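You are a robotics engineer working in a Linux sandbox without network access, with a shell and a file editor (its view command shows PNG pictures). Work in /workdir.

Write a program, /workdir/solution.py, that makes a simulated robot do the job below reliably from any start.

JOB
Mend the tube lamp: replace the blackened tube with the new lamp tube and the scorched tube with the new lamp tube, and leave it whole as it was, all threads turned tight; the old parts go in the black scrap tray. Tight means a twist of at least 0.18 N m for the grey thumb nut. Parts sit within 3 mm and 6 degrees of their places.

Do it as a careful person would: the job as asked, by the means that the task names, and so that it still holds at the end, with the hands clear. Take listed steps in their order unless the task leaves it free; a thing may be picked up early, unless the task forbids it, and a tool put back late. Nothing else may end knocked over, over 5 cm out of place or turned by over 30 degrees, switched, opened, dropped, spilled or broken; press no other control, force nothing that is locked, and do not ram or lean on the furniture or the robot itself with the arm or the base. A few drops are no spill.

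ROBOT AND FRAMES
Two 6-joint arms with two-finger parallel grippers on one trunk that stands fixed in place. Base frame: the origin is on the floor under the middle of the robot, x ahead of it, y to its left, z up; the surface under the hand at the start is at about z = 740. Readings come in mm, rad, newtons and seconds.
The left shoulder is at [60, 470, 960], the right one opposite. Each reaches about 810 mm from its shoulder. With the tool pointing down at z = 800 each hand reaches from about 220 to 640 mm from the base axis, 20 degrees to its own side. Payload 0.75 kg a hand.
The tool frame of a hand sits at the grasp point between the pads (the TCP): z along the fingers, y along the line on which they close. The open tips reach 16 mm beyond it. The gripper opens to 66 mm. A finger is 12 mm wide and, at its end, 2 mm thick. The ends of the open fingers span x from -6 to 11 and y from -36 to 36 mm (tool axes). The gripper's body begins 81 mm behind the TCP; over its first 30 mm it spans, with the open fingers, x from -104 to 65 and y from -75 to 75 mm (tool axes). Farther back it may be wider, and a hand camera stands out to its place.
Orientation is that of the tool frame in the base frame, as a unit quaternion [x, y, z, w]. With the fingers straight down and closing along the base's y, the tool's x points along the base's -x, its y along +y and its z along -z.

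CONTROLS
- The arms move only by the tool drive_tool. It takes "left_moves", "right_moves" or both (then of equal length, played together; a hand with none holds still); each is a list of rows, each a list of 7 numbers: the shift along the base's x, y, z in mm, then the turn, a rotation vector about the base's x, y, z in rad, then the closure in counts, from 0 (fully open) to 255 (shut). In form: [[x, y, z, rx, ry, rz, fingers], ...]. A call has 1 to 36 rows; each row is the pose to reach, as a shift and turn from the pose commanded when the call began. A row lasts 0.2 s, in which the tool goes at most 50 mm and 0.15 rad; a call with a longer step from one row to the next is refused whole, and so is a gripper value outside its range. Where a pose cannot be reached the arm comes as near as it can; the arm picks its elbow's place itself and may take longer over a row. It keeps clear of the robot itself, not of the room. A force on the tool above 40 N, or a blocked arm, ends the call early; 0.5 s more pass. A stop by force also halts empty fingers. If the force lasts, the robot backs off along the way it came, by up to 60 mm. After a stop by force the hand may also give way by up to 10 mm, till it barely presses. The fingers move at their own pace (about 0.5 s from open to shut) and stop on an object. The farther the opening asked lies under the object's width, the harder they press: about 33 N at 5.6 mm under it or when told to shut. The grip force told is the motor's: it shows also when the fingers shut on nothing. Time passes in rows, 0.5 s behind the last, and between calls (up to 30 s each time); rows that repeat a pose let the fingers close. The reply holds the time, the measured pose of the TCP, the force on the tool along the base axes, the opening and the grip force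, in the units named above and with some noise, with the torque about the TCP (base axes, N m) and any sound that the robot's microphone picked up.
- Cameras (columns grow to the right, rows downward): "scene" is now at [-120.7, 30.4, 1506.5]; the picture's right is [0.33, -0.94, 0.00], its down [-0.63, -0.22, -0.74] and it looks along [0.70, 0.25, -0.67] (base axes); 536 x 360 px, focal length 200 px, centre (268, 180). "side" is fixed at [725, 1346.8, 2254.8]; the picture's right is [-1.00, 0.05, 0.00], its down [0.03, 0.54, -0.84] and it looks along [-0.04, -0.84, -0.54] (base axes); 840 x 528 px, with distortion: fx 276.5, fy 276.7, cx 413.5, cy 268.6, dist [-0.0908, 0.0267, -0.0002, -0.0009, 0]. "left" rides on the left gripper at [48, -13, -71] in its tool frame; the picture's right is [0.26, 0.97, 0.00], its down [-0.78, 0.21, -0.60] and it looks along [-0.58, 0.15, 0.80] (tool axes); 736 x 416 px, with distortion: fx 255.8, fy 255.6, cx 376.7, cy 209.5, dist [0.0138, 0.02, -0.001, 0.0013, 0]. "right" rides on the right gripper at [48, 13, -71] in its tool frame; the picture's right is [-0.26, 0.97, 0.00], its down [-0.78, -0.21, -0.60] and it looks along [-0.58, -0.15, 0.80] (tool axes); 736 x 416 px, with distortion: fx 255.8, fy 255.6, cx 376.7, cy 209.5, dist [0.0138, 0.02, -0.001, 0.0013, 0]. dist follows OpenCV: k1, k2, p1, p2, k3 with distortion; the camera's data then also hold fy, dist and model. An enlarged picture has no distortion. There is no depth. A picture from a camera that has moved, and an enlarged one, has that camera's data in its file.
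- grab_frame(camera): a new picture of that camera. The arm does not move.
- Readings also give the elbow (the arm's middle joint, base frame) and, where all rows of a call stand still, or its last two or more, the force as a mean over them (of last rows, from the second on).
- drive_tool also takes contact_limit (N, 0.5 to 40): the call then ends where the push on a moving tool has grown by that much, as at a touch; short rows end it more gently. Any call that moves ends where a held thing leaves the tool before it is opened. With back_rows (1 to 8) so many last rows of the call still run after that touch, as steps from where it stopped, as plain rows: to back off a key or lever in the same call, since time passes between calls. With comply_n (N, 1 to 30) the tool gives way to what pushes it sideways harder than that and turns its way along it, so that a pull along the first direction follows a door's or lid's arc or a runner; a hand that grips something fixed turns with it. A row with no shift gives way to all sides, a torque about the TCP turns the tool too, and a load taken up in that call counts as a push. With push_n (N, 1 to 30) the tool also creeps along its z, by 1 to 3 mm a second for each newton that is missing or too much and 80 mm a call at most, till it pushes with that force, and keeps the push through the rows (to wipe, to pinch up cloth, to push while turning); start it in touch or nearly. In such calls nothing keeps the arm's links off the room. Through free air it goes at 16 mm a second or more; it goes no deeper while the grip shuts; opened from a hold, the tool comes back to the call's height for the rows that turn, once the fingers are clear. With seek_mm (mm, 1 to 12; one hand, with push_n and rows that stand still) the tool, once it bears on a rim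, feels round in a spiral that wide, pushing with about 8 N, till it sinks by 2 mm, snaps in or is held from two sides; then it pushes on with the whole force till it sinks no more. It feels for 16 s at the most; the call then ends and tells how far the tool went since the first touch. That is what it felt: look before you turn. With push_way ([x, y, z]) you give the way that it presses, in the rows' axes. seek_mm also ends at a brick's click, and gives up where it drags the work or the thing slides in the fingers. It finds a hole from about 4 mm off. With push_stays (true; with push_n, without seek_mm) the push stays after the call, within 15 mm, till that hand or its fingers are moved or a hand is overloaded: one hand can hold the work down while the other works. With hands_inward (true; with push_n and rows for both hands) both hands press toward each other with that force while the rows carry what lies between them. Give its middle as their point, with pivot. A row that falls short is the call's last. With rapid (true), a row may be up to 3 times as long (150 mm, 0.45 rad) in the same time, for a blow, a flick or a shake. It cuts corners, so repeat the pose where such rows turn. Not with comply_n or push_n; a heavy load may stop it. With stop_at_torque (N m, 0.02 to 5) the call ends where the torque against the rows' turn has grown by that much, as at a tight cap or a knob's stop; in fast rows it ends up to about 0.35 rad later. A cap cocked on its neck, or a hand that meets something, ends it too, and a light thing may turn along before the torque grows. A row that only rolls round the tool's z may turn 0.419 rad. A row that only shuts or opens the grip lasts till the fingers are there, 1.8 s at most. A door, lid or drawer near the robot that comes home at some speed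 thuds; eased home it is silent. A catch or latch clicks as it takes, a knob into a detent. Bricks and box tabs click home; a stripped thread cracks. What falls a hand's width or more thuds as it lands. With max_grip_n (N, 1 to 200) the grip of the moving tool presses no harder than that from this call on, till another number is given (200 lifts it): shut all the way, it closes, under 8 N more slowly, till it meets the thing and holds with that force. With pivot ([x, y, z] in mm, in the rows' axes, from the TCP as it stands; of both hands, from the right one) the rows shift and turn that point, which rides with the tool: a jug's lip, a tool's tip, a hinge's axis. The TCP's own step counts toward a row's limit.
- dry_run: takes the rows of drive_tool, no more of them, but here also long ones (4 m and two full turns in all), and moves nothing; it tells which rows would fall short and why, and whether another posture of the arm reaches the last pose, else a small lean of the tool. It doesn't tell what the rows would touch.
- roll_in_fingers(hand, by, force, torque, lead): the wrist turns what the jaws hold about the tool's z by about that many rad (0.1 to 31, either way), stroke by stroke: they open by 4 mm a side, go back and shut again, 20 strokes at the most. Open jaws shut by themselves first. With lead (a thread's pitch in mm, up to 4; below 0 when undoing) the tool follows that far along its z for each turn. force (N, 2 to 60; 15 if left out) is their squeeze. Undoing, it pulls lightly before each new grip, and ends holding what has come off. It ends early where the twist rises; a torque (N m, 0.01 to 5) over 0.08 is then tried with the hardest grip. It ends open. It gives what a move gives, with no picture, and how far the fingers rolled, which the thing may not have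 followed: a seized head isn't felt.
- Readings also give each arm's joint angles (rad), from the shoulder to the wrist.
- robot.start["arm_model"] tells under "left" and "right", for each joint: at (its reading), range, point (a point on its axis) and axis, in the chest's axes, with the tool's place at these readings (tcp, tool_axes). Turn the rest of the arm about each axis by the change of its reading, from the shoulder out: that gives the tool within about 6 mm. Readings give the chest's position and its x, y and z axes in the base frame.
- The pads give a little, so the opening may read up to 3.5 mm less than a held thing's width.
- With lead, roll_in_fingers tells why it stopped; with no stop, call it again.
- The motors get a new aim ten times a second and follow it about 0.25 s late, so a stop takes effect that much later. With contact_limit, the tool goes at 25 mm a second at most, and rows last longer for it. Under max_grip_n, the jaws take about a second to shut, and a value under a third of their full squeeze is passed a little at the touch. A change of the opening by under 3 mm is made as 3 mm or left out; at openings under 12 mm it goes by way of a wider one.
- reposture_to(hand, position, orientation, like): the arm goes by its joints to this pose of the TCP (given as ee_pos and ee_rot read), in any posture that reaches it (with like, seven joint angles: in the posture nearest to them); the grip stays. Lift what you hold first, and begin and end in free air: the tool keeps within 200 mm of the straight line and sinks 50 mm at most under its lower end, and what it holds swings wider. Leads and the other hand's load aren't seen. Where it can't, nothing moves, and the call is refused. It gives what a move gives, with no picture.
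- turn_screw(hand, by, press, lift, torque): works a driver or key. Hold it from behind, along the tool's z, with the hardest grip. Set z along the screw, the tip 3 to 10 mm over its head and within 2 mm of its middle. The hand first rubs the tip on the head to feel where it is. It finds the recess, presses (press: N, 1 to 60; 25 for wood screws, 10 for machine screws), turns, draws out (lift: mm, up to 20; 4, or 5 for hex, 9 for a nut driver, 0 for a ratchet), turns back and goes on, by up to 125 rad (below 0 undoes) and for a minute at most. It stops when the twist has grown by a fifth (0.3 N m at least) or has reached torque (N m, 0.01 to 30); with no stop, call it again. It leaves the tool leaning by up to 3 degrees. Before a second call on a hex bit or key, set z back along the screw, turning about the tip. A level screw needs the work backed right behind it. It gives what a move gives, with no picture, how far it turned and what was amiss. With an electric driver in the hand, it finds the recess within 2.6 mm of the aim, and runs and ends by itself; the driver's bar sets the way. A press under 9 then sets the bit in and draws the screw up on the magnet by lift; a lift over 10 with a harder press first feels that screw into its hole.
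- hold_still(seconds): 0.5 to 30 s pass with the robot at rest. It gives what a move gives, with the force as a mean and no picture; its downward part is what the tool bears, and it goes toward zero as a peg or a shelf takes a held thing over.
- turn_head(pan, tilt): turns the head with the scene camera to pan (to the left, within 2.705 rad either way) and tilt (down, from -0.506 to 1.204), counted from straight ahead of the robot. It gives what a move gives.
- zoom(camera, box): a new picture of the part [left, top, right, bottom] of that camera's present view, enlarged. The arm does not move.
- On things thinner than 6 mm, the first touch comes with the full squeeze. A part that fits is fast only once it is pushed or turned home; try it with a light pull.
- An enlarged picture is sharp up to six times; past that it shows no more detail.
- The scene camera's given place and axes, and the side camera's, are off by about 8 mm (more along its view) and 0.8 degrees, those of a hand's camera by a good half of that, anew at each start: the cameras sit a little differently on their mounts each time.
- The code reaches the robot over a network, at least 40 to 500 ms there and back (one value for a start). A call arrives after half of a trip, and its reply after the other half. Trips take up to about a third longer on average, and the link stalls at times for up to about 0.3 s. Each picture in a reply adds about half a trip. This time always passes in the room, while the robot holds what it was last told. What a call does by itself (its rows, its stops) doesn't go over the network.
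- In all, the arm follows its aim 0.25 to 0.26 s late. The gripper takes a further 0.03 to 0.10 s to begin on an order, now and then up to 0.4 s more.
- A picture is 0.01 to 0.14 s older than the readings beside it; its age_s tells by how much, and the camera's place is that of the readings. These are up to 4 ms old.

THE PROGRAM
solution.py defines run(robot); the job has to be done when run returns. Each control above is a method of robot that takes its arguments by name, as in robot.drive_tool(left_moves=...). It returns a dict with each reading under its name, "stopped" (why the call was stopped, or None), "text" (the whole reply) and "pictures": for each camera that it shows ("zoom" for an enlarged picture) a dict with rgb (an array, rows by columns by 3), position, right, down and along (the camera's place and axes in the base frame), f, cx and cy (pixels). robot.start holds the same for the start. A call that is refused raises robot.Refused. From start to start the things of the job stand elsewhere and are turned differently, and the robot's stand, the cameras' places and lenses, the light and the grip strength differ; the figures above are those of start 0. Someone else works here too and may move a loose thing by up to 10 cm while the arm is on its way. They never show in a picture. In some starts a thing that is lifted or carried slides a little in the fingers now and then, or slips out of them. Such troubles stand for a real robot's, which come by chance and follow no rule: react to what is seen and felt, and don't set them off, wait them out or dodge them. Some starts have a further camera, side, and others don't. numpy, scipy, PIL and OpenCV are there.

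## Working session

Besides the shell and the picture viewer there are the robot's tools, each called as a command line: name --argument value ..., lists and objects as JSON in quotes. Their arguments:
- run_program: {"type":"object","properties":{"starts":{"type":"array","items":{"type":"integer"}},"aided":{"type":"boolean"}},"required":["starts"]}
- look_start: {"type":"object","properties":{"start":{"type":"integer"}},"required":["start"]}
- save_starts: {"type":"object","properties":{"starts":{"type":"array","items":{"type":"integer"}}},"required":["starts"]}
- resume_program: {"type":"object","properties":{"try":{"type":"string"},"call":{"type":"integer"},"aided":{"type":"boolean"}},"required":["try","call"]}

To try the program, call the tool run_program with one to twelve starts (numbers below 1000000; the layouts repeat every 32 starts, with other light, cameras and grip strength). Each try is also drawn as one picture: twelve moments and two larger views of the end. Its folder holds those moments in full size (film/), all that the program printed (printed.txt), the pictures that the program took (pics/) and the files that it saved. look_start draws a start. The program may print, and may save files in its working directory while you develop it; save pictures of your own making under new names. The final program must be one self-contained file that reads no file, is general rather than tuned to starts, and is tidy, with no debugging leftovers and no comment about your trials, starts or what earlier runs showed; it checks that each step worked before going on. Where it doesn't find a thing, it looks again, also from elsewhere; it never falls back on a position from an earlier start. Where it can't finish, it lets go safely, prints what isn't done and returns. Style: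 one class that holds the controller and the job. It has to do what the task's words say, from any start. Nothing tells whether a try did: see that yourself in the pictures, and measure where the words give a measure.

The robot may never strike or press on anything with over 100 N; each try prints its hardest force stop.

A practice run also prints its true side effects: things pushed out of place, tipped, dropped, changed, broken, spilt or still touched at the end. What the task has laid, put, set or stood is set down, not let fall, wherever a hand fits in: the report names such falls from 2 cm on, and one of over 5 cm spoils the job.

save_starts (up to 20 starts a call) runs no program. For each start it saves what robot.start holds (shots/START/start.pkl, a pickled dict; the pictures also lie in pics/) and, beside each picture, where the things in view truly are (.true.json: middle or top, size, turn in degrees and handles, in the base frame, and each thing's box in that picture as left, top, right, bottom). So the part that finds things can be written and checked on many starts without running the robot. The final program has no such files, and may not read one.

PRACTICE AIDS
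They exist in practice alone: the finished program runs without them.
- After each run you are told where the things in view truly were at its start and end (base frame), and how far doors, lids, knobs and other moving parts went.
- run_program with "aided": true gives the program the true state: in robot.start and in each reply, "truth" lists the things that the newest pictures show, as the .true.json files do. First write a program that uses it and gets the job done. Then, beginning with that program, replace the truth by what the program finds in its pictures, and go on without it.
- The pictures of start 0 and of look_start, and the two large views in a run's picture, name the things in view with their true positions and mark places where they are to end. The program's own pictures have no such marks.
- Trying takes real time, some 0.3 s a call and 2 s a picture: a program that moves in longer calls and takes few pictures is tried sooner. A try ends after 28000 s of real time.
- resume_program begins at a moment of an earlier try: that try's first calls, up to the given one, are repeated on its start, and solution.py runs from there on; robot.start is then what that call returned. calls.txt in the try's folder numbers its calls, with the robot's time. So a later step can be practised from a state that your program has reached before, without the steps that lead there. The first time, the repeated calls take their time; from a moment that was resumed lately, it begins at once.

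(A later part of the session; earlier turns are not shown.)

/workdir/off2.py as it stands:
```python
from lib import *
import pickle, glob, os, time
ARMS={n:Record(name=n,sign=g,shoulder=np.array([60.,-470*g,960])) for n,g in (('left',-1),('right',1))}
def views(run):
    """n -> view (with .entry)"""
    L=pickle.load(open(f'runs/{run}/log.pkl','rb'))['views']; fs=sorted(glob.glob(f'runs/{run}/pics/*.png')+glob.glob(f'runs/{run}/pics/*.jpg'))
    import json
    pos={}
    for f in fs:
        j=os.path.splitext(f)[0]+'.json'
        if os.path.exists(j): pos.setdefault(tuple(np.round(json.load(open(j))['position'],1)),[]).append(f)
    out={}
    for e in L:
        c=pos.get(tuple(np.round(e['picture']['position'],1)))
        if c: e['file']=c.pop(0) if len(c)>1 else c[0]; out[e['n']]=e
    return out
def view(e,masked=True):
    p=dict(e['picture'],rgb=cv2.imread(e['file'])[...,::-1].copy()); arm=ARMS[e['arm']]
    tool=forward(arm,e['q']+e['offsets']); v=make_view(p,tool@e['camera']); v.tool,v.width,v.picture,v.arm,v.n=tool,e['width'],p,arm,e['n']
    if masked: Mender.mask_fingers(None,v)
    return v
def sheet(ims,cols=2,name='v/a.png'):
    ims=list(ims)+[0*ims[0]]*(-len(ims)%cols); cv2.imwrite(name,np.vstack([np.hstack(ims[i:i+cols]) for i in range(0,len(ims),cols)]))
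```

```bash
cd /workdir && cat dev/devlib.py; ls runs | tail -8; ls runs/*040*; df -h . | tail -1; cat t42.py
```

```text
# ---- dev only
import pickle, time, sys, contextlib, traceback, base64, zlib
np.set_printoptions(precision=1, suppress=True, linewidth=190)
def draw(view, items, sc=1):
    im = cv2.resize(cv2.cvtColor(view.picture['rgb'], cv2.COLOR_RGB2BGR), None, fx=sc, fy=sc, interpolation=cv2.INTER_CUBIC)
    for shape, pose in items:
        s = project(view, shape, pose)
        if not len(s.spots): continue
        find_edges(view, s, 3); miss = abs(s.found - (s.spots * s.normal).sum(1)[:, None]); good = ((miss < 1.3) & (s.belief > 0)).any(1)
        for p, g, c in zip(s.spots, good, s.clear):
            if c: cv2.circle(im, tuple(np.int32(((p + .5) * sc - .5) * 16)), 13, (0, 170, 0) if g else (0, 0, 255), -1, cv2.LINE_AA, 4)
    return im
class Dev(Mender):
    def __init__(s, robot):
        s.truth = robot.start.get('truth'); s.ncall = 0; s.log = []; s.moves = []
        class Tap:
            start = robot.start
            Refused = robot.Refused
            def __getattr__(t, name):
                def f(**k):
                    s.ncall += 1
                    r = getattr(robot, name)(**k)
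                    if r.get('truth'): s.truth = r['truth']
                    extra = [l for l in r['text'].split('\n') if not l.startswith(('time_s', 'left_', 'right_', 'chest', 'head pan', 'picture', 'stops so far')) and 'joints allow' not in l and l.strip()]
                    if extra and name != 'grab_frame': print(f'    <{s.ncall}>', ' '.join(extra)[:200])
                    return r
                return f
        super().__init__(Tap())
    def look(s, arm, masked=True):
        v = super().look(arm, masked)
        v.n = s.ncall
        p = {k: x for k, x in v.picture.items() if k != 'rgb'}
        s.log.append(dict(n=s.ncall, arm=arm.name, q=v.q, offsets=arm.offsets.copy(), camera=arm.camera.copy(), width=v.width, picture=p, held=arm.held if arm.thing else None, lamp=s.lamp and s.lamp.pose, items=[]))
        return v
    def note(s, arm, goal, free):
        r = s.reading
        s.moves.append(dict(n=s.ncall, arm=arm.name, q=s.joints(arm), goal=goal, cmd=arm.command.copy(), way=arm.way.copy(), free=free, F=r[arm.name + '_wrist_force'], T=r[arm.name + '_torque']))
    def debug(s, tag, view, shape, fit, before):
        d = inverse(before @ shift(*shape.centre)) @ fit.pose @ shift(*shape.centre)
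        print(f'  [{view.n}] {view.arm.name[0]} {tag} share {fit.share:.2f} sup {fit.support:.0f} sc {fit.score:.0f} cov {fit.cover:.2f} sp {max(fit.spread[:2]):.1f} moved', d[:3, 3], np.degrees(rotvec(d)))
        for e in s.log:
            if e['n'] == view.n: e['items'].append((tag, inverse(view.pose) @ fit.pose))
        cv2.imwrite(f'd{view.n:04d}_{tag.replace(" ", "_")}.jpg', draw(view, [(shape, fit.pose)]))
    def show(s, arm, tag='', frame=np.eye(4)):
        r = s.reading; T = inverse(frame) @ s.tool(arm); h = arm.name
        print(f"[{s.ncall}] {h[0]} {tag} t={r['time_s']:.0f} p={T[:3,3]} F={np.array(r[h+'_wrist_force'])} Tz={r[h+'_torque'][2]} w={r[h+'_gripper_width']} f={r[h+'_finger_force']}")
    def tubes(s, tag, name='lamp tube'):
        if s.truth is None: return
        T = s.truth or []
        L = [t for t in T if t['name'] == 'tube lamp']
        print('   TRUTH', tag, L and (L[0]['centre'], L[0]['yaw']), L and [(apply(inverse(shift(*L[0]['centre']) @ turn(Z, L[0]['yaw'])), t['centre']).round().tolist(), t['yaw'], t['tilt']) for t in T if t['name'] == name])
    def checkpoint(s, name):
        st = {k: v for k, v in s.__dict__.items() if k not in ('robot', 'reading', 'views', 'moves', 'log', 'truth', 'replies')}
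        pickle.dump(st, open(f'state_{name}.pkl', 'wb')); print('CHECKPOINT', name, s.ncall, s.reading['time_s'])
    def restore(s):
        n = s.ncall; s.__dict__.update(pickle.loads(zlib.decompress(base64.b64decode(STATE)))); s.ncall += n
        for t in [s.lamp, s.hood, s.reflector, s.stock, s.scrap, *getattr(s, 'nuts', [])]:
            if t: vars(t).update({**vars(make_thing('', 0, 0, t.pose)), **vars(t)})
        if s.reflector: s.reflector.way, s.hood.way = REFLECTOR_WAY, HOOD_WAY
    def dump(s):
        pickle.dump(dict(views=s.log, moves=s.moves), open('log.pkl', 'wb'))
def develop(robot, *steps):
    with open('out.txt', 'w', buffering=1) as out, contextlib.redirect_stdout(out):
        m = Dev(robot)
        try:
            if 'STATE' in globals(): m.restore()
            for step in steps:
                step(m) if callable(step) else (getattr(m, step)(), m.checkpoint(step))
            print('ALL DONE')
        except Exception: traceback.print_exc(file=out)
        finally: m.dump()
040_start170
040_start172
040_start173
040_start174
040_start175
040_start176
040_start177
040_start179
runs/040_start160:
calls.txt
d0071_fix_lamp.jpg
d0073_fix_lamp.jpg
d0075_fix_lamp.jpg
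d0077_refine_lamp.jpg
d0083_refine_lamp.jpg
d0089_refine_lamp.jpg
d0094_refine_lamp.jpg
d0099_refine_lamp.jpg
d0107_refine_lamp.jpg
d0115_refine_lamp.jpg
d0124_held_nut.jpg
d0134_fix_lamp.jpg
d0136_fix_lamp.jpg
d0138_fix_lamp.jpg
d0142_refine_lamp.jpg
d0147_refine_lamp.jpg
d0152_refine_lamp.jpg
d0157_refine_lamp.jpg
d0164_refine_lamp.jpg
d0172_refine_lamp.jpg
d0180_refine_lamp.jpg
d0189_held_nut.jpg
d0199_fix_lamp.jpg
d0201_fix_lamp.jpg
d0203_fix_lamp.jpg
d0206_held_hood.jpg
d0208_held_hood.jpg
d0218_fix_lamp.jpg
d0220_fix_lamp.jpg
d0222_fix_lamp.jpg
d0225_held_reflector.jpg
d0228_held_reflector.jpg
d0239_fix_lamp.jpg
d0244_fix_lamp.jpg
d0246_refine_lamp.jpg
d0255_fix_lamp.jpg
d0257_fix_lamp.jpg
d0259_fix_lamp.jpg
d0265_held_blackened_tube.jpg
d0266_refine_lamp.jpg
d0277_held_blackened_tube.jpg
d0279_offered.jpg
d0281_offered.jpg
d0288_held_blackened_tube.jpg
d0290_find_scrap_tray.jpg
d0292_held_blackened_tube.jpg
d0301_find_scrap_tray.jpg
d0305_fix_new_tube.jpg
d0307_fix_new_tube.jpg
d0309_fix_new_tube.jpg
d0312_held_new_tube.jpg
d0316_fix_lamp.jpg
d0318_refine_lamp.jpg
d0326_fix_lamp.jpg
d0328_held_new_tube.jpg
d0329_refine_lamp.jpg
d0332_held_new_tube.jpg
d0333_refine_lamp.jpg
d0336_held_new_tube.jpg
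d0337_refine_lamp.jpg
d0339_held_new_tube.jpg
d0340_refine_lamp.jpg
d0343_held_new_tube.jpg
d0344_refine_lamp.jpg
d0346_held_new_tube.jpg
d0347_refine_lamp.jpg
d0350_held_new_tube.jpg
d0351_refine_lamp.jpg
d0353_held_new_tube.jpg
d0354_refine_lamp.jpg
d0356_held_new_tube.jpg
d0357_refine_lamp.jpg
d0359_held_new_tube.jpg
d0360_refine_lamp.jpg
d0363_held_new_tube.jpg
d0364_refine_lamp.jpg
d0375_fix_lamp.jpg
d0377_refine_lamp.jpg
d0385_fix_lamp.jpg
d0387_fix_lamp.jpg
d0389_fix_lamp.jpg
d0394_held_scorched_tube.jpg
d0395_refine_lamp.jpg
d0405_held_scorched_tube.jpg
d0407_offered.jpg
d0409_offered.jpg
d0415_held_scorched_tube.jpg
d0417_find_scrap_tray.jpg
d0419_held_scorched_tube.jpg
d0428_find_scrap_tray.jpg
d0432_fix_new_tube.jpg
d0434_fix_new_tube.jpg
d0436_fix_new_tube.jpg
d0440_held_new_tube.jpg
d0444_fix_lamp.jpg
d0446_refine_lamp.jpg
d0454_fix_lamp.jpg
d0456_held_new_tube.jpg
d0457_refine_lamp.jpg
d0460_held_new_tube.jpg
d0461_refine_lamp.jpg
d0464_held_new_tube.jpg
d0465_refine_lamp.jpg
d0467_held_new_tube.jpg
d0468_refine_lamp.jpg
d0470_held_new_tube.jpg
d0471_refine_lamp.jpg
d0473_held_new_tube.jpg
d0474_refine_lamp.jpg
d0477_held_new_tube.jpg
d0478_refine_lamp.jpg
d0491_fix_lamp.jpg
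d0495_fix_reflector.jpg
d0497_fix_reflector.jpg
d0499_fix_reflector.jpg
d0501_fix_reflector.jpg
d0505_held_reflector.jpg
d0508_held_reflector.jpg
d0515_held_reflector.jpg
d0525_sits.jpg
d0527_sits.jpg
d0529_sits.jpg
d0533_fix_lamp.jpg
d0536_fix_hood.jpg
d0538_fix_hood.jpg
d0540_fix_hood.jpg
d0544_held_hood.jpg
d0546_held_hood.jpg
d0553_held_hood.jpg
d0567_sits.jpg
d0569_sits.jpg
d0571_sits.jpg
d0575_fix_nut.jpg
d0577_fix_nut.jpg
d0579_fix_nut.jpg
d0583_held_nut.jpg
d0585_fix_lamp.jpg
d0587_held_nut.jpg
d0588_refine_lamp.jpg
d0590_refine_lamp.jpg
d0606_fix_lamp.jpg
d0608_fix_lamp.jpg
d0610_fix_lamp.jpg
d0612_refine_lamp.jpg
d0619_refine_lamp.jpg
d0626_refine_lamp.jpg
d0633_refine_lamp.jpg
d0641_refine_lamp.jpg
d0648_refine_lamp.jpg
d0659_fix_lamp.jpg
d0661_fix_lamp.jpg
d0663_fix_lamp.jpg
d0685_fix_nut.jpg
d0687_fix_nut.jpg
d0689_fix_nut.jpg
d0693_held_nut.jpg
d0695_fix_lamp.jpg
d0697_held_nut.jpg
d0698_refine_lamp.jpg
d0700_refine_lamp.jpg
d0723_fix_lamp.jpg
d0725_fix_lamp.jpg
d0727_fix_lamp.jpg
d0730_refine_lamp.jpg
d0737_refine_lamp.jpg
d0743_refine_lamp.jpg
d0750_refine_lamp.jpg
d0756_refine_lamp.jpg
d0763_refine_lamp.jpg
d0773_fix_lamp.jpg
d0775_fix_lamp.jpg
d0777_fix_lamp.jpg
film
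film.png
log.pkl
out.txt
pics
printed.txt
solution.py
state_arrange_bench.pkl
state_black.pkl
state_change_tubes.pkl
state_close_up.pkl
state_hood.pkl
state_map_table.pkl
state_nuts.pkl
state_open_up.pkl
state_put_lamp_home.pkl
state_reflector.pkl
state_scorc.pkl
state_survey.pkl

runs/040_start165:
calls.txt
d0070_fix_lamp.jpg
d0072_fix_lamp.jpg
d0074_fix_lamp.jpg
d0084_refine_lamp.jpg
d0088_fix_lamp.jpg
d0090_fix_lamp.jpg
d0092_fix_lamp.jpg
d0094_refine_lamp.jpg
d0100_refine_lamp.jpg
d0105_refine_lamp.jpg
d0110_refine_lamp.jpg
d0115_refine_lamp.jpg
d0123_refine_lamp.jpg
d0131_refine_lamp.jpg
d0139_held_nut.jpg
d0149_fix_lamp.jpg
d0151_fix_lamp.jpg
d0153_fix_lamp.jpg
d0156_refine_lamp.jpg
d0161_refine_lamp.jpg
d0166_refine_lamp.jpg
d0171_refine_lamp.jpg
d0176_refine_lamp.jpg
d0183_refine_lamp.jpg
d0191_refine_lamp.jpg
d0200_held_nut.jpg
d0210_fix_lamp.jpg
d0212_fix_lamp.jpg
d0214_fix_lamp.jpg
d0217_held_hood.jpg
d0219_held_hood.jpg
d0229_fix_lamp.jpg
d0231_fix_lamp.jpg
d0233_fix_lamp.jpg
d0236_held_reflector.jpg
d0238_held_reflector.jpg
d0247_fix_lamp.jpg
d0252_fix_lamp.jpg
d0254_refine_lamp.jpg
d0262_fix_lamp.jpg
d0264_fix_lamp.jpg
d0266_fix_lamp.jpg
d0272_held_blackened_tube.jpg
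d0273_refine_lamp.jpg
d0283_held_blackened_tube.jpg
d0285_offered.jpg
d0287_offered.jpg
d0294_held_blackened_tube.jpg
d0296_find_scrap_tray.jpg
d0298_held_blackened_tube.jpg
d0306_find_scrap_tray.jpg
d0310_fix_new_tube.jpg
d0312_fix_new_tube.jpg
d0314_fix_new_tube.jpg
d0318_held_new_tube.jpg
d0322_fix_lamp.jpg
d0324_refine_lamp.jpg
d0333_fix_lamp.jpg
d0335_held_new_tube.jpg
d0336_refine_lamp.jpg
d0339_held_new_tube.jpg
d0340_refine_lamp.jpg
d0343_held_new_tube.jpg
d0344_refine_lamp.jpg
d0346_held_new_tube.jpg
d0347_refine_lamp.jpg
d0350_held_new_tube.jpg
d0351_refine_lamp.jpg
d0353_held_new_tube.jpg
d0354_refine_lamp.jpg
d0356_held_new_tube.jpg
d0357_refine_lamp.jpg
d0359_held_new_tube.jpg
d0360_refine_lamp.jpg
d0363_held_new_tube.jpg
d0364_refine_lamp.jpg
d0375_fix_lamp.jpg
d0377_refine_lamp.jpg
d0386_fix_lamp.jpg
d0388_fix_lamp.jpg
d0390_fix_lamp.jpg
d0395_held_scorched_tube.jpg
d0396_refine_lamp.jpg
d0408_held_scorched_tube.jpg
d0410_offered.jpg
d0412_offered.jpg
d0419_held_scorched_tube.jpg
d0421_find_scrap_tray.jpg
d0423_held_scorched_tube.jpg
d0431_find_scrap_tray.jpg
d0435_fix_new_tube.jpg
d0437_fix_new_tube.jpg
d0439_fix_new_tube.jpg
d0442_held_new_tube.jpg
d0446_fix_lamp.jpg
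d0448_refine_lamp.jpg
d0456_fix_lamp.jpg
d0458_held_new_tube.jpg
d0459_refine_lamp.jpg
d0461_held_new_tube.jpg
d0462_refine_lamp.jpg
d0465_held_new_tube.jpg
d0466_refine_lamp.jpg
d0468_held_new_tube.jpg
d0469_refine_lamp.jpg
d0471_held_new_tube.jpg
d0472_refine_lamp.jpg
d0474_held_new_tube.jpg
d0475_refine_lamp.jpg
d0478_held_new_tube.jpg
d0479_refine_lamp.jpg
d0492_fix_lamp.jpg
d0495_fix_reflector.jpg
d0497_fix_reflector.jpg
d0499_fix_reflector.jpg
d0503_held_reflector.jpg
d0505_held_reflector.jpg
d0515_sits.jpg
d0517_sits.jpg
d0519_sits.jpg
d0523_fix_lamp.jpg
d0526_fix_hood.jpg
d0528_fix_hood.jpg
d0530_fix_hood.jpg
d0533_held_hood.jpg
d0535_held_hood.jpg
d0542_held_hood.jpg
d0554_held_hood.jpg
d0561_held_hood.jpg
d0566_held_hood.jpg
d0572_held_hood.jpg
d0585_held_hood.jpg
d0595_fix_lamp.jpg
d0598_fix_hood.jpg
d0600_fix_hood.jpg
d0602_fix_hood.jpg
d0605_held_hood.jpg
d0607_held_hood.jpg
d0619_sits.jpg
d0621_sits.jpg
d0623_sits.jpg
d0627_fix_nut.jpg
d0629_fix_nut.jpg
d0640_fix_nut.jpg
d0642_fix_nut.jpg
d0644_fix_nut.jpg
d0648_held_nut.jpg
d0650_fix_lamp.jpg
d0652_held_nut.jpg
d0653_refine_lamp.jpg
d0655_refine_lamp.jpg
d0669_fix_lamp.jpg
d0671_fix_lamp.jpg
d0673_fix_lamp.jpg
d0678_refine_lamp.jpg
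d0685_refine_lamp.jpg
d0692_refine_lamp.jpg
d0700_refine_lamp.jpg
d0707_refine_lamp.jpg
d0714_refine_lamp.jpg
d0725_fix_lamp.jpg
d0727_fix_lamp.jpg
d0729_fix_lamp.jpg
d0746_fix_nut.jpg
d0748_fix_nut.jpg
d0750_fix_nut.jpg
d0755_held_nut.jpg
d0757_fix_lamp.jpg
d0759_held_nut.jpg
d0760_refine_lamp.jpg
d0762_refine_lamp.jpg
d0790_held_nut.jpg
d0791_refine_lamp.jpg
d0793_refine_lamp.jpg
d0811_fix_lamp.jpg
d0813_fix_lamp.jpg
d0815_fix_lamp.jpg
d0818_refine_lamp.jpg
d0825_refine_lamp.jpg
d0832_refine_lamp.jpg
d0839_refine_lamp.jpg
d0846_refine_lamp.jpg
d0857_fix_lamp.jpg
d0859_fix_lamp.jpg
d0861_fix_lamp.jpg
d0898_fix_lamp.jpg
d0900_fix_lamp.jpg
d0902_fix_lamp.jpg
d0906_refine_lamp.jpg
d0917_fix_lamp.jpg
d0919_fix_lamp.jpg
d0921_fix_lamp.jpg
d0945_fix_lamp.jpg
d0947_fix_lamp.jpg
d0949_fix_lamp.jpg
d0959_refine_lamp.jpg
film
film.png
log.pkl
out.txt
pics
printed.txt
solution.py
state_arrange_bench.pkl
state_black.pkl
state_change_tubes.pkl
state_close_up.pkl
state_hood.pkl
state_map_table.pkl
state_nuts.pkl
state_open_up.pkl
state_put_lamp_home.pkl
state_reflector.pkl
state_scorc.pkl
state_survey.pkl

runs/040_start167:
calls.txt
d0071_fix_lamp.jpg
d0073_fix_lamp.jpg
d0075_fix_lamp.jpg
d0086_refine_lamp.jpg
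d0090_fix_lamp.jpg
d0092_fix_lamp.jpg
d0094_fix_lamp.jpg
d0096_refine_lamp.jpg
d0102_refine_lamp.jpg
d0108_refine_lamp.jpg
d0114_refine_lamp.jpg
d0120_refine_lamp.jpg
d0127_refine_lamp.jpg
d0135_refine_lamp.jpg
d0144_held_nut.jpg
d0153_fix_lamp.jpg
d0155_fix_lamp.jpg
d0157_fix_lamp.jpg
d0159_refine_lamp.jpg
d0165_refine_lamp.jpg
d0171_refine_lamp.jpg
d0176_refine_lamp.jpg
d0181_refine_lamp.jpg
d0188_refine_lamp.jpg
d0196_refine_lamp.jpg
d0204_held_nut.jpg
d0214_fix_lamp.jpg
d0216_fix_lamp.jpg
d0218_fix_lamp.jpg
d0221_held_hood.jpg
d0223_held_hood.jpg
d0232_fix_lamp.jpg
d0234_fix_lamp.jpg
d0236_fix_lamp.jpg
d0240_held_reflector.jpg
d0242_held_reflector.jpg
d0252_fix_lamp.jpg
d0257_fix_lamp.jpg
d0259_refine_lamp.jpg
d0269_fix_lamp.jpg
d0271_fix_lamp.jpg
d0273_fix_lamp.jpg
d0279_held_blackened_tube.jpg
d0280_refine_lamp.jpg
d0290_held_blackened_tube.jpg
d0292_offered.jpg
d0294_offered.jpg
d0300_held_blackened_tube.jpg
d0302_find_scrap_tray.jpg
d0304_held_blackened_tube.jpg
d0313_find_scrap_tray.jpg
d0317_fix_new_tube.jpg
d0319_fix_new_tube.jpg
d0321_fix_new_tube.jpg
d0325_held_new_tube.jpg
d0329_fix_lamp.jpg
d0331_refine_lamp.jpg
d0338_fix_lamp.jpg
d0340_held_new_tube.jpg
d0341_refine_lamp.jpg
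d0345_held_new_tube.jpg
d0346_refine_lamp.jpg
d0349_held_new_tube.jpg
d0350_refine_lamp.jpg
d0352_held_new_tube.jpg
d0353_refine_lamp.jpg
d0355_held_new_tube.jpg
d0356_refine_lamp.jpg
d0358_held_new_tube.jpg
d0359_refine_lamp.jpg
d0362_held_new_tube.jpg
d0363_refine_lamp.jpg
d0366_held_new_tube.jpg
d0367_refine_lamp.jpg
d0378_fix_lamp.jpg
d0380_refine_lamp.jpg
d0388_fix_lamp.jpg
d0390_fix_lamp.jpg
d0392_fix_lamp.jpg
d0395_held_scorched_tube.jpg
d0396_refine_lamp.jpg
d0406_held_scorched_tube.jpg
d0408_offered.jpg
< truncated lines 578-1735 >
...94_refine_lamp.jpg
d0100_refine_lamp.jpg
d0107_refine_lamp.jpg
d0115_refine_lamp.jpg
d0124_held_nut.jpg
d0134_fix_lamp.jpg
d0136_fix_lamp.jpg
d0138_fix_lamp.jpg
d0141_refine_lamp.jpg
d0147_refine_lamp.jpg
d0153_refine_lamp.jpg
d0159_refine_lamp.jpg
d0165_refine_lamp.jpg
d0173_refine_lamp.jpg
d0181_refine_lamp.jpg
d0192_held_nut.jpg
d0202_fix_lamp.jpg
d0204_fix_lamp.jpg
d0206_fix_lamp.jpg
d0210_held_hood.jpg
d0212_held_hood.jpg
d0222_fix_lamp.jpg
d0224_fix_lamp.jpg
d0226_fix_lamp.jpg
d0229_held_reflector.jpg
d0231_held_reflector.jpg
d0242_fix_lamp.jpg
d0247_fix_lamp.jpg
d0249_refine_lamp.jpg
d0258_fix_lamp.jpg
d0260_fix_lamp.jpg
d0262_fix_lamp.jpg
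d0268_held_blackened_tube.jpg
d0269_refine_lamp.jpg
d0279_held_blackened_tube.jpg
d0281_offered.jpg
d0283_offered.jpg
d0289_held_blackened_tube.jpg
d0291_find_scrap_tray.jpg
d0293_held_blackened_tube.jpg
d0302_find_scrap_tray.jpg
d0306_fix_new_tube.jpg
d0308_fix_new_tube.jpg
d0310_fix_new_tube.jpg
d0314_held_new_tube.jpg
d0318_fix_lamp.jpg
d0320_refine_lamp.jpg
d0327_fix_lamp.jpg
d0329_held_new_tube.jpg
d0330_refine_lamp.jpg
d0334_held_new_tube.jpg
d0335_refine_lamp.jpg
d0338_held_new_tube.jpg
d0339_refine_lamp.jpg
d0341_held_new_tube.jpg
d0342_refine_lamp.jpg
d0344_held_new_tube.jpg
d0345_refine_lamp.jpg
d0347_held_new_tube.jpg
d0348_refine_lamp.jpg
d0359_fix_lamp.jpg
d0361_refine_lamp.jpg
d0370_fix_lamp.jpg
d0372_fix_lamp.jpg
d0374_fix_lamp.jpg
d0377_held_scorched_tube.jpg
d0378_refine_lamp.jpg
d0388_held_scorched_tube.jpg
d0390_offered.jpg
d0392_offered.jpg
d0398_held_scorched_tube.jpg
d0400_find_scrap_tray.jpg
d0402_held_scorched_tube.jpg
d0411_find_scrap_tray.jpg
d0415_fix_new_tube.jpg
d0417_fix_new_tube.jpg
d0419_fix_new_tube.jpg
d0423_held_new_tube.jpg
d0427_fix_lamp.jpg
d0429_refine_lamp.jpg
d0436_fix_lamp.jpg
d0438_held_new_tube.jpg
d0439_refine_lamp.jpg
d0442_held_new_tube.jpg
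d0443_refine_lamp.jpg
d0446_held_new_tube.jpg
d0447_refine_lamp.jpg
d0449_held_new_tube.jpg
d0450_refine_lamp.jpg
d0453_held_new_tube.jpg
d0454_refine_lamp.jpg
d0456_held_new_tube.jpg
d0457_refine_lamp.jpg
d0459_held_new_tube.jpg
d0460_refine_lamp.jpg
d0462_held_new_tube.jpg
d0463_refine_lamp.jpg
d0466_held_new_tube.jpg
d0467_refine_lamp.jpg
d0481_fix_lamp.jpg
d0484_fix_reflector.jpg
d0486_fix_reflector.jpg
d0488_fix_reflector.jpg
d0490_fix_reflector.jpg
d0494_held_reflector.jpg
d0496_held_reflector.jpg
d0509_sits.jpg
d0511_sits.jpg
d0513_sits.jpg
d0517_fix_lamp.jpg
d0520_fix_hood.jpg
d0522_fix_hood.jpg
d0524_fix_hood.jpg
d0527_held_hood.jpg
d0529_held_hood.jpg
d0537_held_hood.jpg
d0551_sits.jpg
d0553_sits.jpg
d0555_sits.jpg
d0559_fix_nut.jpg
d0561_fix_nut.jpg
d0563_fix_nut.jpg
d0567_held_nut.jpg
d0569_fix_lamp.jpg
d0571_held_nut.jpg
d0572_refine_lamp.jpg
d0574_refine_lamp.jpg
d0590_fix_lamp.jpg
d0592_fix_lamp.jpg
d0594_fix_lamp.jpg
d0596_refine_lamp.jpg
d0603_refine_lamp.jpg
d0610_refine_lamp.jpg
d0617_refine_lamp.jpg
d0624_refine_lamp.jpg
d0631_refine_lamp.jpg
d0642_fix_lamp.jpg
d0644_fix_lamp.jpg
d0646_fix_lamp.jpg
d0665_fix_nut.jpg
d0667_fix_nut.jpg
d0669_fix_nut.jpg
d0673_held_nut.jpg
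d0676_fix_lamp.jpg
d0678_held_nut.jpg
d0679_refine_lamp.jpg
d0681_refine_lamp.jpg
d0697_fix_lamp.jpg
d0699_fix_lamp.jpg
d0701_fix_lamp.jpg
d0706_refine_lamp.jpg
d0714_refine_lamp.jpg
d0721_refine_lamp.jpg
d0731_refine_lamp.jpg
d0738_refine_lamp.jpg
d0745_refine_lamp.jpg
d0756_fix_lamp.jpg
d0758_fix_lamp.jpg
d0760_fix_lamp.jpg
film
film.png
log.pkl
out.txt
pics
printed.txt
solution.py
state_arrange_bench.pkl
state_black.pkl
state_change_tubes.pkl
state_close_up.pkl
state_hood.pkl
state_map_table.pkl
state_nuts.pkl
state_open_up.pkl
state_put_lamp_home.pkl
state_reflector.pkl
state_scorc.pkl
state_survey.pkl

runs/040_start176:
calls.txt
d0071_fix_lamp.jpg
d0073_fix_lamp.jpg
d0075_fix_lamp.jpg
d0085_refine_lamp.jpg
d0089_fix_lamp.jpg
d0091_fix_lamp.jpg
d0093_fix_lamp.jpg
d0095_refine_lamp.jpg
d0100_refine_lamp.jpg
d0107_refine_lamp.jpg
d0112_refine_lamp.jpg
d0118_refine_lamp.jpg
d0126_refine_lamp.jpg
d0133_refine_lamp.jpg
d0142_held_nut.jpg
d0151_fix_lamp.jpg
d0153_fix_lamp.jpg
d0155_fix_lamp.jpg
d0159_refine_lamp.jpg
d0166_refine_lamp.jpg
d0172_refine_lamp.jpg
d0177_refine_lamp.jpg
d0182_refine_lamp.jpg
d0189_refine_lamp.jpg
d0196_refine_lamp.jpg
d0206_held_nut.jpg
d0215_fix_lamp.jpg
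d0217_fix_lamp.jpg
d0219_fix_lamp.jpg
d0222_held_hood.jpg
d0225_held_hood.jpg
d0234_fix_lamp.jpg
d0236_fix_lamp.jpg
d0238_fix_lamp.jpg
d0241_held_reflector.jpg
d0244_held_reflector.jpg
d0253_fix_lamp.jpg
d0258_fix_lamp.jpg
d0260_refine_lamp.jpg
d0268_fix_lamp.jpg
d0270_fix_lamp.jpg
d0272_fix_lamp.jpg
d0278_held_blackened_tube.jpg
d0279_refine_lamp.jpg
d0289_held_blackened_tube.jpg
d0291_offered.jpg
d0293_offered.jpg
d0299_held_blackened_tube.jpg
d0301_find_scrap_tray.jpg
d0303_held_blackened_tube.jpg
d0312_find_scrap_tray.jpg
d0316_fix_new_tube.jpg
d0318_fix_new_tube.jpg
d0320_fix_new_tube.jpg
d0324_held_new_tube.jpg
d0328_fix_lamp.jpg
d0330_refine_lamp.jpg
d0339_fix_lamp.jpg
d0341_held_new_tube.jpg
d0342_refine_lamp.jpg
d0345_held_new_tube.jpg
d0346_refine_lamp.jpg
d0349_held_new_tube.jpg
d0350_refine_lamp.jpg
d0352_held_new_tube.jpg
d0353_refine_lamp.jpg
d0356_held_new_tube.jpg
d0357_refine_lamp.jpg
d0359_held_new_tube.jpg
d0360_refine_lamp.jpg
d0362_held_new_tube.jpg
d0363_refine_lamp.jpg
d0365_held_new_tube.jpg
d0366_refine_lamp.jpg
d0369_held_new_tube.jpg
d0370_refine_lamp.jpg
d0381_fix_lamp.jpg
d0383_refine_lamp.jpg
d0392_fix_lamp.jpg
d0394_fix_lamp.jpg
d0396_fix_lamp.jpg
d0399_held_scorched_tube.jpg
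d0400_refine_lamp.jpg
d0409_held_scorched_tube.jpg
d0411_offered.jpg
d0413_offered.jpg
d0421_held_scorched_tube.jpg
d0423_find_scrap_tray.jpg
d0425_held_scorched_tube.jpg
d0433_find_scrap_tray.jpg
d0437_fix_new_tube.jpg
d0439_fix_new_tube.jpg
d0441_fix_new_tube.jpg
d0446_held_new_tube.jpg
d0450_fix_lamp.jpg
d0452_refine_lamp.jpg
d0460_fix_lamp.jpg
d0462_held_new_tube.jpg
d0463_refine_lamp.jpg
d0466_held_new_tube.jpg
d0467_refine_lamp.jpg
d0470_held_new_tube.jpg
d0471_refine_lamp.jpg
d0473_held_new_tube.jpg
d0474_refine_lamp.jpg
d0476_held_new_tube.jpg
d0477_refine_lamp.jpg
d0479_held_new_tube.jpg
d0480_refine_lamp.jpg
d0483_held_new_tube.jpg
d0484_refine_lamp.jpg
d0497_fix_lamp.jpg
d0501_fix_reflector.jpg
d0503_fix_reflector.jpg
d0505_fix_reflector.jpg
d0509_held_reflector.jpg
d0512_held_reflector.jpg
d0524_sits.jpg
d0526_sits.jpg
d0528_sits.jpg
d0532_fix_lamp.jpg
d0536_fix_hood.jpg
d0538_fix_hood.jpg
d0540_fix_hood.jpg
d0543_held_hood.jpg
d0546_held_hood.jpg
d0556_sits.jpg
d0558_sits.jpg
d0560_sits.jpg
d0564_fix_nut.jpg
d0566_fix_nut.jpg
d0568_fix_nut.jpg
d0572_held_nut.jpg
d0574_fix_lamp.jpg
d0576_held_nut.jpg
d0577_refine_lamp.jpg
d0579_refine_lamp.jpg
d0588_held_nut.jpg
d0589_refine_lamp.jpg
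d0591_refine_lamp.jpg
d0618_fix_lamp.jpg
d0620_fix_lamp.jpg
d0622_fix_lamp.jpg
d0624_refine_lamp.jpg
d0631_refine_lamp.jpg
d0637_refine_lamp.jpg
d0644_refine_lamp.jpg
d0651_refine_lamp.jpg
d0658_refine_lamp.jpg
d0668_fix_lamp.jpg
d0670_fix_lamp.jpg
d0672_fix_lamp.jpg
d0686_fix_nut.jpg
d0688_fix_nut.jpg
d0690_fix_nut.jpg
d0694_held_nut.jpg
d0697_fix_lamp.jpg
d0699_held_nut.jpg
d0700_refine_lamp.jpg
d0702_refine_lamp.jpg
d0724_fix_lamp.jpg
d0726_fix_lamp.jpg
d0728_fix_lamp.jpg
d0730_refine_lamp.jpg
d0736_refine_lamp.jpg
d0742_refine_lamp.jpg
d0749_refine_lamp.jpg
d0756_refine_lamp.jpg
d0762_refine_lamp.jpg
d0773_fix_lamp.jpg
d0775_fix_lamp.jpg
d0777_fix_lamp.jpg
d0798_fix_lamp.jpg
d0800_fix_lamp.jpg
d0802_fix_lamp.jpg
d0814_refine_lamp.jpg
film
film.png
log.pkl
out.txt
pics
printed.txt
solution.py
state_arrange_bench.pkl
state_black.pkl
state_change_tubes.pkl
state_close_up.pkl
state_hood.pkl
state_map_table.pkl
state_nuts.pkl
state_open_up.pkl
state_put_lamp_home.pkl
state_reflector.pkl
state_scorc.pkl
state_survey.pkl

runs/040_start177:
calls.txt
d0071_fix_lamp.jpg
d0073_fix_lamp.jpg
d0075_fix_lamp.jpg
d0086_refine_lamp.jpg
d0090_fix_lamp.jpg
d0092_fix_lamp.jpg
d0094_fix_lamp.jpg
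d0096_refine_lamp.jpg
d0101_refine_lamp.jpg
d0106_refine_lamp.jpg
d0111_refine_lamp.jpg
d0117_refine_lamp.jpg
d0124_refine_lamp.jpg
d0132_refine_lamp.jpg
d0141_held_nut.jpg
d0151_fix_lamp.jpg
d0153_fix_lamp.jpg
d0155_fix_lamp.jpg
d0158_refine_lamp.jpg
d0163_refine_lamp.jpg
d0170_refine_lamp.jpg
d0176_refine_lamp.jpg
d0182_refine_lamp.jpg
d0189_refine_lamp.jpg
d0197_refine_lamp.jpg
d0206_held_nut.jpg
d0216_fix_lamp.jpg
d0218_fix_lamp.jpg
d0220_fix_lamp.jpg
d0224_held_hood.jpg
d0226_held_hood.jpg
d0236_fix_lamp.jpg
d0238_fix_lamp.jpg
d0240_fix_lamp.jpg
d0243_held_reflector.jpg
d0245_held_reflector.jpg
d0256_fix_lamp.jpg
d0259_fix_lamp.jpg
d0264_fix_lamp.jpg
d0266_refine_lamp.jpg
d0275_fix_lamp.jpg
d0277_fix_lamp.jpg
d0279_fix_lamp.jpg
d0285_held_blackened_tube.jpg
d0286_refine_lamp.jpg
d0297_held_blackened_tube.jpg
d0299_offered.jpg
d0301_offered.jpg
d0307_held_blackened_tube.jpg
d0309_find_scrap_tray.jpg
d0312_held_blackened_tube.jpg
d0323_find_scrap_tray.jpg
d0327_fix_new_tube.jpg
d0329_fix_new_tube.jpg
d0331_fix_new_tube.jpg
d0335_held_new_tube.jpg
d0339_fix_lamp.jpg
d0341_refine_lamp.jpg
d0348_fix_lamp.jpg
d0350_held_new_tube.jpg
d0351_refine_lamp.jpg
d0355_held_new_tube.jpg
d0356_refine_lamp.jpg
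d0359_held_new_tube.jpg
d0360_refine_lamp.jpg
d0362_held_new_tube.jpg
d0363_refine_lamp.jpg
d0366_held_new_tube.jpg
d0367_refine_lamp.jpg
d0369_held_new_tube.jpg
d0370_refine_lamp.jpg
d0372_held_new_tube.jpg
d0373_refine_lamp.jpg
d0375_held_new_tube.jpg
d0376_refine_lamp.jpg
d0379_held_new_tube.jpg
d0380_refine_lamp.jpg
d0383_held_new_tube.jpg
d0384_refine_lamp.jpg
d0387_held_new_tube.jpg
d0388_refine_lamp.jpg
d0399_fix_lamp.jpg
d0401_refine_lamp.jpg
d0409_fix_lamp.jpg
d0411_fix_lamp.jpg
d0413_fix_lamp.jpg
d0417_held_scorched_tube.jpg
d0418_refine_lamp.jpg
d0429_held_scorched_tube.jpg
d0431_offered.jpg
d0433_offered.jpg
d0439_held_scorched_tube.jpg
d0441_find_scrap_tray.jpg
d0444_held_scorched_tube.jpg
d0454_find_scrap_tray.jpg
d0458_fix_new_tube.jpg
d0460_fix_new_tube.jpg
d0462_fix_new_tube.jpg
d0467_held_new_tube.jpg
d0471_fix_lamp.jpg
d0473_refine_lamp.jpg
d0480_fix_lamp.jpg
d0482_held_new_tube.jpg
d0483_refine_lamp.jpg
d0486_held_new_tube.jpg
d0487_refine_lamp.jpg
d0490_held_new_tube.jpg
d0491_refine_lamp.jpg
d0493_held_new_tube.jpg
d0494_refine_lamp.jpg
d0496_held_new_tube.jpg
d0497_refine_lamp.jpg
d0499_held_new_tube.jpg
d0500_refine_lamp.jpg
d0503_held_new_tube.jpg
d0504_refine_lamp.jpg
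d0517_fix_lamp.jpg
d0520_fix_reflector.jpg
d0522_fix_reflector.jpg
d0524_fix_reflector.jpg
d0526_fix_reflector.jpg
d0530_held_reflector.jpg
d0532_held_reflector.jpg
d0545_sits.jpg
d0547_sits.jpg
d0549_sits.jpg
d0553_fix_lamp.jpg
d0556_fix_hood.jpg
d0558_fix_hood.jpg
d0560_fix_hood.jpg
d0564_held_hood.jpg
d0566_held_hood.jpg
d0572_held_hood.jpg
d0582_held_hood.jpg
d0590_held_hood.jpg
d0594_held_hood.jpg
d0599_held_hood.jpg
d0610_held_hood.jpg
d0620_fix_lamp.jpg
d0623_fix_hood.jpg
d0625_fix_hood.jpg
d0627_fix_hood.jpg
d0633_held_hood.jpg
d0635_held_hood.jpg
d0646_sits.jpg
d0648_sits.jpg
d0650_sits.jpg
d0654_fix_nut.jpg
d0656_fix_nut.jpg
d0658_fix_nut.jpg
d0662_held_nut.jpg
d0664_fix_lamp.jpg
d0666_held_nut.jpg
d0667_refine_lamp.jpg
d0669_refine_lamp.jpg
d0683_fix_lamp.jpg
d0685_fix_lamp.jpg
d0687_fix_lamp.jpg
d0690_refine_lamp.jpg
d0697_refine_lamp.jpg
d0704_refine_lamp.jpg
d0711_refine_lamp.jpg
d0718_refine_lamp.jpg
d0725_refine_lamp.jpg
d0736_fix_lamp.jpg
d0738_fix_lamp.jpg
d0740_fix_lamp.jpg
d0759_fix_nut.jpg
d0761_fix_nut.jpg
d0763_fix_nut.jpg
d0768_held_nut.jpg
d0770_fix_lamp.jpg
d0772_held_nut.jpg
d0773_refine_lamp.jpg
d0775_refine_lamp.jpg
d0789_fix_lamp.jpg
d0791_fix_lamp.jpg
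d0793_fix_lamp.jpg
d0795_refine_lamp.jpg
d0802_refine_lamp.jpg
d0809_refine_lamp.jpg
d0817_refine_lamp.jpg
d0824_refine_lamp.jpg
d0831_refine_lamp.jpg
d0842_fix_lamp.jpg
d0844_fix_lamp.jpg
d0846_fix_lamp.jpg
d0860_fix_lamp.jpg
d0862_fix_lamp.jpg
d0864_fix_lamp.jpg
d0876_refine_lamp.jpg
film
film.png
log.pkl
out.txt
pics
printed.txt
solution.py
state_arrange_bench.pkl
state_black.pkl
state_change_tubes.pkl
state_close_up.pkl
state_hood.pkl
state_map_table.pkl
state_nuts.pkl
state_open_up.pkl
state_put_lamp_home.pkl
state_reflector.pkl
state_scorc.pkl
state_survey.pkl

runs/040_start179:
calls.txt
d0071_fix_lamp.jpg
d0073_fix_lamp.jpg
d0075_fix_lamp.jpg
d0078_refine_lamp.jpg
d0084_refine_lamp.jpg
d0090_refine_lamp.jpg
d0096_refine_lamp.jpg
d0102_refine_lamp.jpg
d0110_refine_lamp.jpg
d0118_refine_lamp.jpg
d0127_held_nut.jpg
d0137_fix_lamp.jpg
d0139_fix_lamp.jpg
d0141_fix_lamp.jpg
d0143_refine_lamp.jpg
d0148_refine_lamp.jpg
d0154_refine_lamp.jpg
d0159_refine_lamp.jpg
d0165_refine_lamp.jpg
d0172_refine_lamp.jpg
d0180_refine_lamp.jpg
d0189_held_nut.jpg
d0199_fix_lamp.jpg
d0201_fix_lamp.jpg
d0203_fix_lamp.jpg
d0207_held_hood.jpg
d0209_held_hood.jpg
d0219_fix_lamp.jpg
d0221_fix_lamp.jpg
d0223_fix_lamp.jpg
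d0229_held_reflector.jpg
d0231_held_reflector.jpg
d0242_fix_lamp.jpg
d0247_fix_lamp.jpg
d0249_refine_lamp.jpg
d0258_fix_lamp.jpg
d0260_fix_lamp.jpg
d0262_fix_lamp.jpg
d0268_held_blackened_tube.jpg
d0269_refine_lamp.jpg
d0279_held_blackened_tube.jpg
d0281_offered.jpg
d0283_offered.jpg
d0289_held_blackened_tube.jpg
d0291_find_scrap_tray.jpg
d0293_held_blackened_tube.jpg
d0303_find_scrap_tray.jpg
d0307_fix_new_tube.jpg
d0309_fix_new_tube.jpg
d0311_fix_new_tube.jpg
d0316_held_new_tube.jpg
d0320_fix_lamp.jpg
d0322_refine_lamp.jpg
d0329_fix_lamp.jpg
d0331_held_new_tube.jpg
d0332_refine_lamp.jpg
d0335_held_new_tube.jpg
d0336_refine_lamp.jpg
d0339_held_new_tube.jpg
d0340_refine_lamp.jpg
d0342_held_new_tube.jpg
d0343_refine_lamp.jpg
d0346_held_new_tube.jpg
d0347_refine_lamp.jpg
d0349_held_new_tube.jpg
d0350_refine_lamp.jpg
d0352_held_new_tube.jpg
d0353_refine_lamp.jpg
d0355_held_new_tube.jpg
d0356_refine_lamp.jpg
d0359_held_new_tube.jpg
d0360_refine_lamp.jpg
d0363_held_new_tube.jpg
d0364_refine_lamp.jpg
d0375_fix_lamp.jpg
d0377_refine_lamp.jpg
d0386_fix_lamp.jpg
d0388_fix_lamp.jpg
d0390_fix_lamp.jpg
d0393_held_scorched_tube.jpg
d0394_refine_lamp.jpg
d0403_held_scorched_tube.jpg
d0405_offered.jpg
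d0407_offered.jpg
d0415_held_scorched_tube.jpg
d0417_find_scrap_tray.jpg
d0419_held_scorched_tube.jpg
d0427_find_scrap_tray.jpg
d0437_find_scorched_tube.jpg
d0441_fix_scorched_tube.jpg
d0443_fix_scorched_tube.jpg
d0445_fix_scorched_tube.jpg
d0447_fix_scorched_tube.jpg
d0452_held_scorched_tube.jpg
d0515_held_scorched_tube.jpg
d0517_offered.jpg
d0519_offered.jpg
d0528_held_scorched_tube.jpg
d0534_find_scrap_tray.jpg
d0537_held_scorched_tube.jpg
d0546_find_scrap_tray.jpg
film
film.png
log.pkl
out.txt
pics
printed.txt
solution.py
state_arrange_bench.pkl
state_black.pkl
state_map_table.pkl
state_nuts.pkl
state_open_up.pkl
state_survey.pkl
/dev/vda        252G  5.4G   76G   7% /
from off2 import *
import sys
np.set_printoptions(precision=2)
run,a,b=sys.argv[1],int(sys.argv[2]),int(sys.argv[3])
L=pickle.load(open(f'runs/{run}/log.pkl','rb'))
for m in L['moves']:
    if a<=m['n']<=b: print(m['n'],m['arm'][0],'q',m['q'],'cmd',m['cmd'],'goal',m['goal'])
print([v['offsets'] for v in L['views'] if v['arm']=='right'][-1])
```

```bash
cd /workdir && cp -r src src_ctx10; grep -h "out of reach" runs/0[34]*/out.txt | sed 's/<[0-9]*>//' | cut -c1-160 | sort | uniq -c | sort -rn | head; grep -c "out of reach" runs/03[78]*/out.txt runs/040*/out.txt | grep -v ":0"; grep -n "out of reach" runs/040_start167/out.txt | head -5 | cut -c1-220
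```

```text
      1 Stopped because the reflector is out of reach. Not done: close the lamp; put the lamp back in its place.
      1 RuntimeError: the reflector is out of reach
      1     raise RuntimeError(f"the {thing.name} is out of reach")
      1      right hand out of reach, approached as far as the arm can: row 7 (row 7: joint 6 at its end (1 is at the shoulder); short by 8.0 mm and 0.087 rad)
      1      right hand out of reach, approached as far as the arm can: row 7 (row 7: joint 6 at its end (1 is at the shoulder); short by 10.0 mm and 0.07 rad)
      1      right hand out of reach, approached as far as the arm can: row 7 (row 7: joint 4 at its end (1 is at the shoulder); short by 18.0 mm and 0.157 rad)
      1      right hand out of reach, approached as far as the arm can: row 6 (row 6: joint 6 at its end (1 is at the shoulder); short by 5.0 mm and 0.017 rad)
      1      right hand out of reach, approached as far as the arm can: row 6 (row 6: joint 4 at its end (1 is at the shoulder); short by 7.0 mm and 0.07 rad)
      1      right hand out of reach, approached as far as the arm can: row 5 (row 5: joint 6 at its end (1 is at the shoulder); short by 1.0 mm and 0.07 rad)
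      1      right hand out of reach, approached as far as the arm can: row 4 (row 4: joint 6 at its end (1 is at the shoulder); short by 14.0 mm and 0.157 rad)
runs/037_start87/out.txt:3
runs/040_start167/out.txt:12
237:    <488> right hand out of reach, approached as far as the arm can: row 6 (row 6: joint 6 at its end (1 is at the shoulder); short by 5.0 mm and 0.017 rad)
330:    <668> right hand out of reach, approached as far as the arm can: row 5 (row 5: joint 6 at its end (1 is at the shoulder); short by 1.0 mm and 0.07 rad)
345:    <701> right hand out of reach, approached as far as the arm can: row 1 (row 1: joint 6 at its end (1 is at the shoulder); short by 1.0 mm and 0.122 rad)
347:    <702> right hand out of reach, approached as far as the arm can: row 3 (row 3: joint 6 at its end (1 is at the shoulder); short by 3.0 mm and 0.105 rad)
350:    <712> right hand out of reach, approached as far as the arm can: row 6 (row 6: joint 4 at its end (1 is at the shoulder); short by 7.0 mm and 0.07 rad)
```

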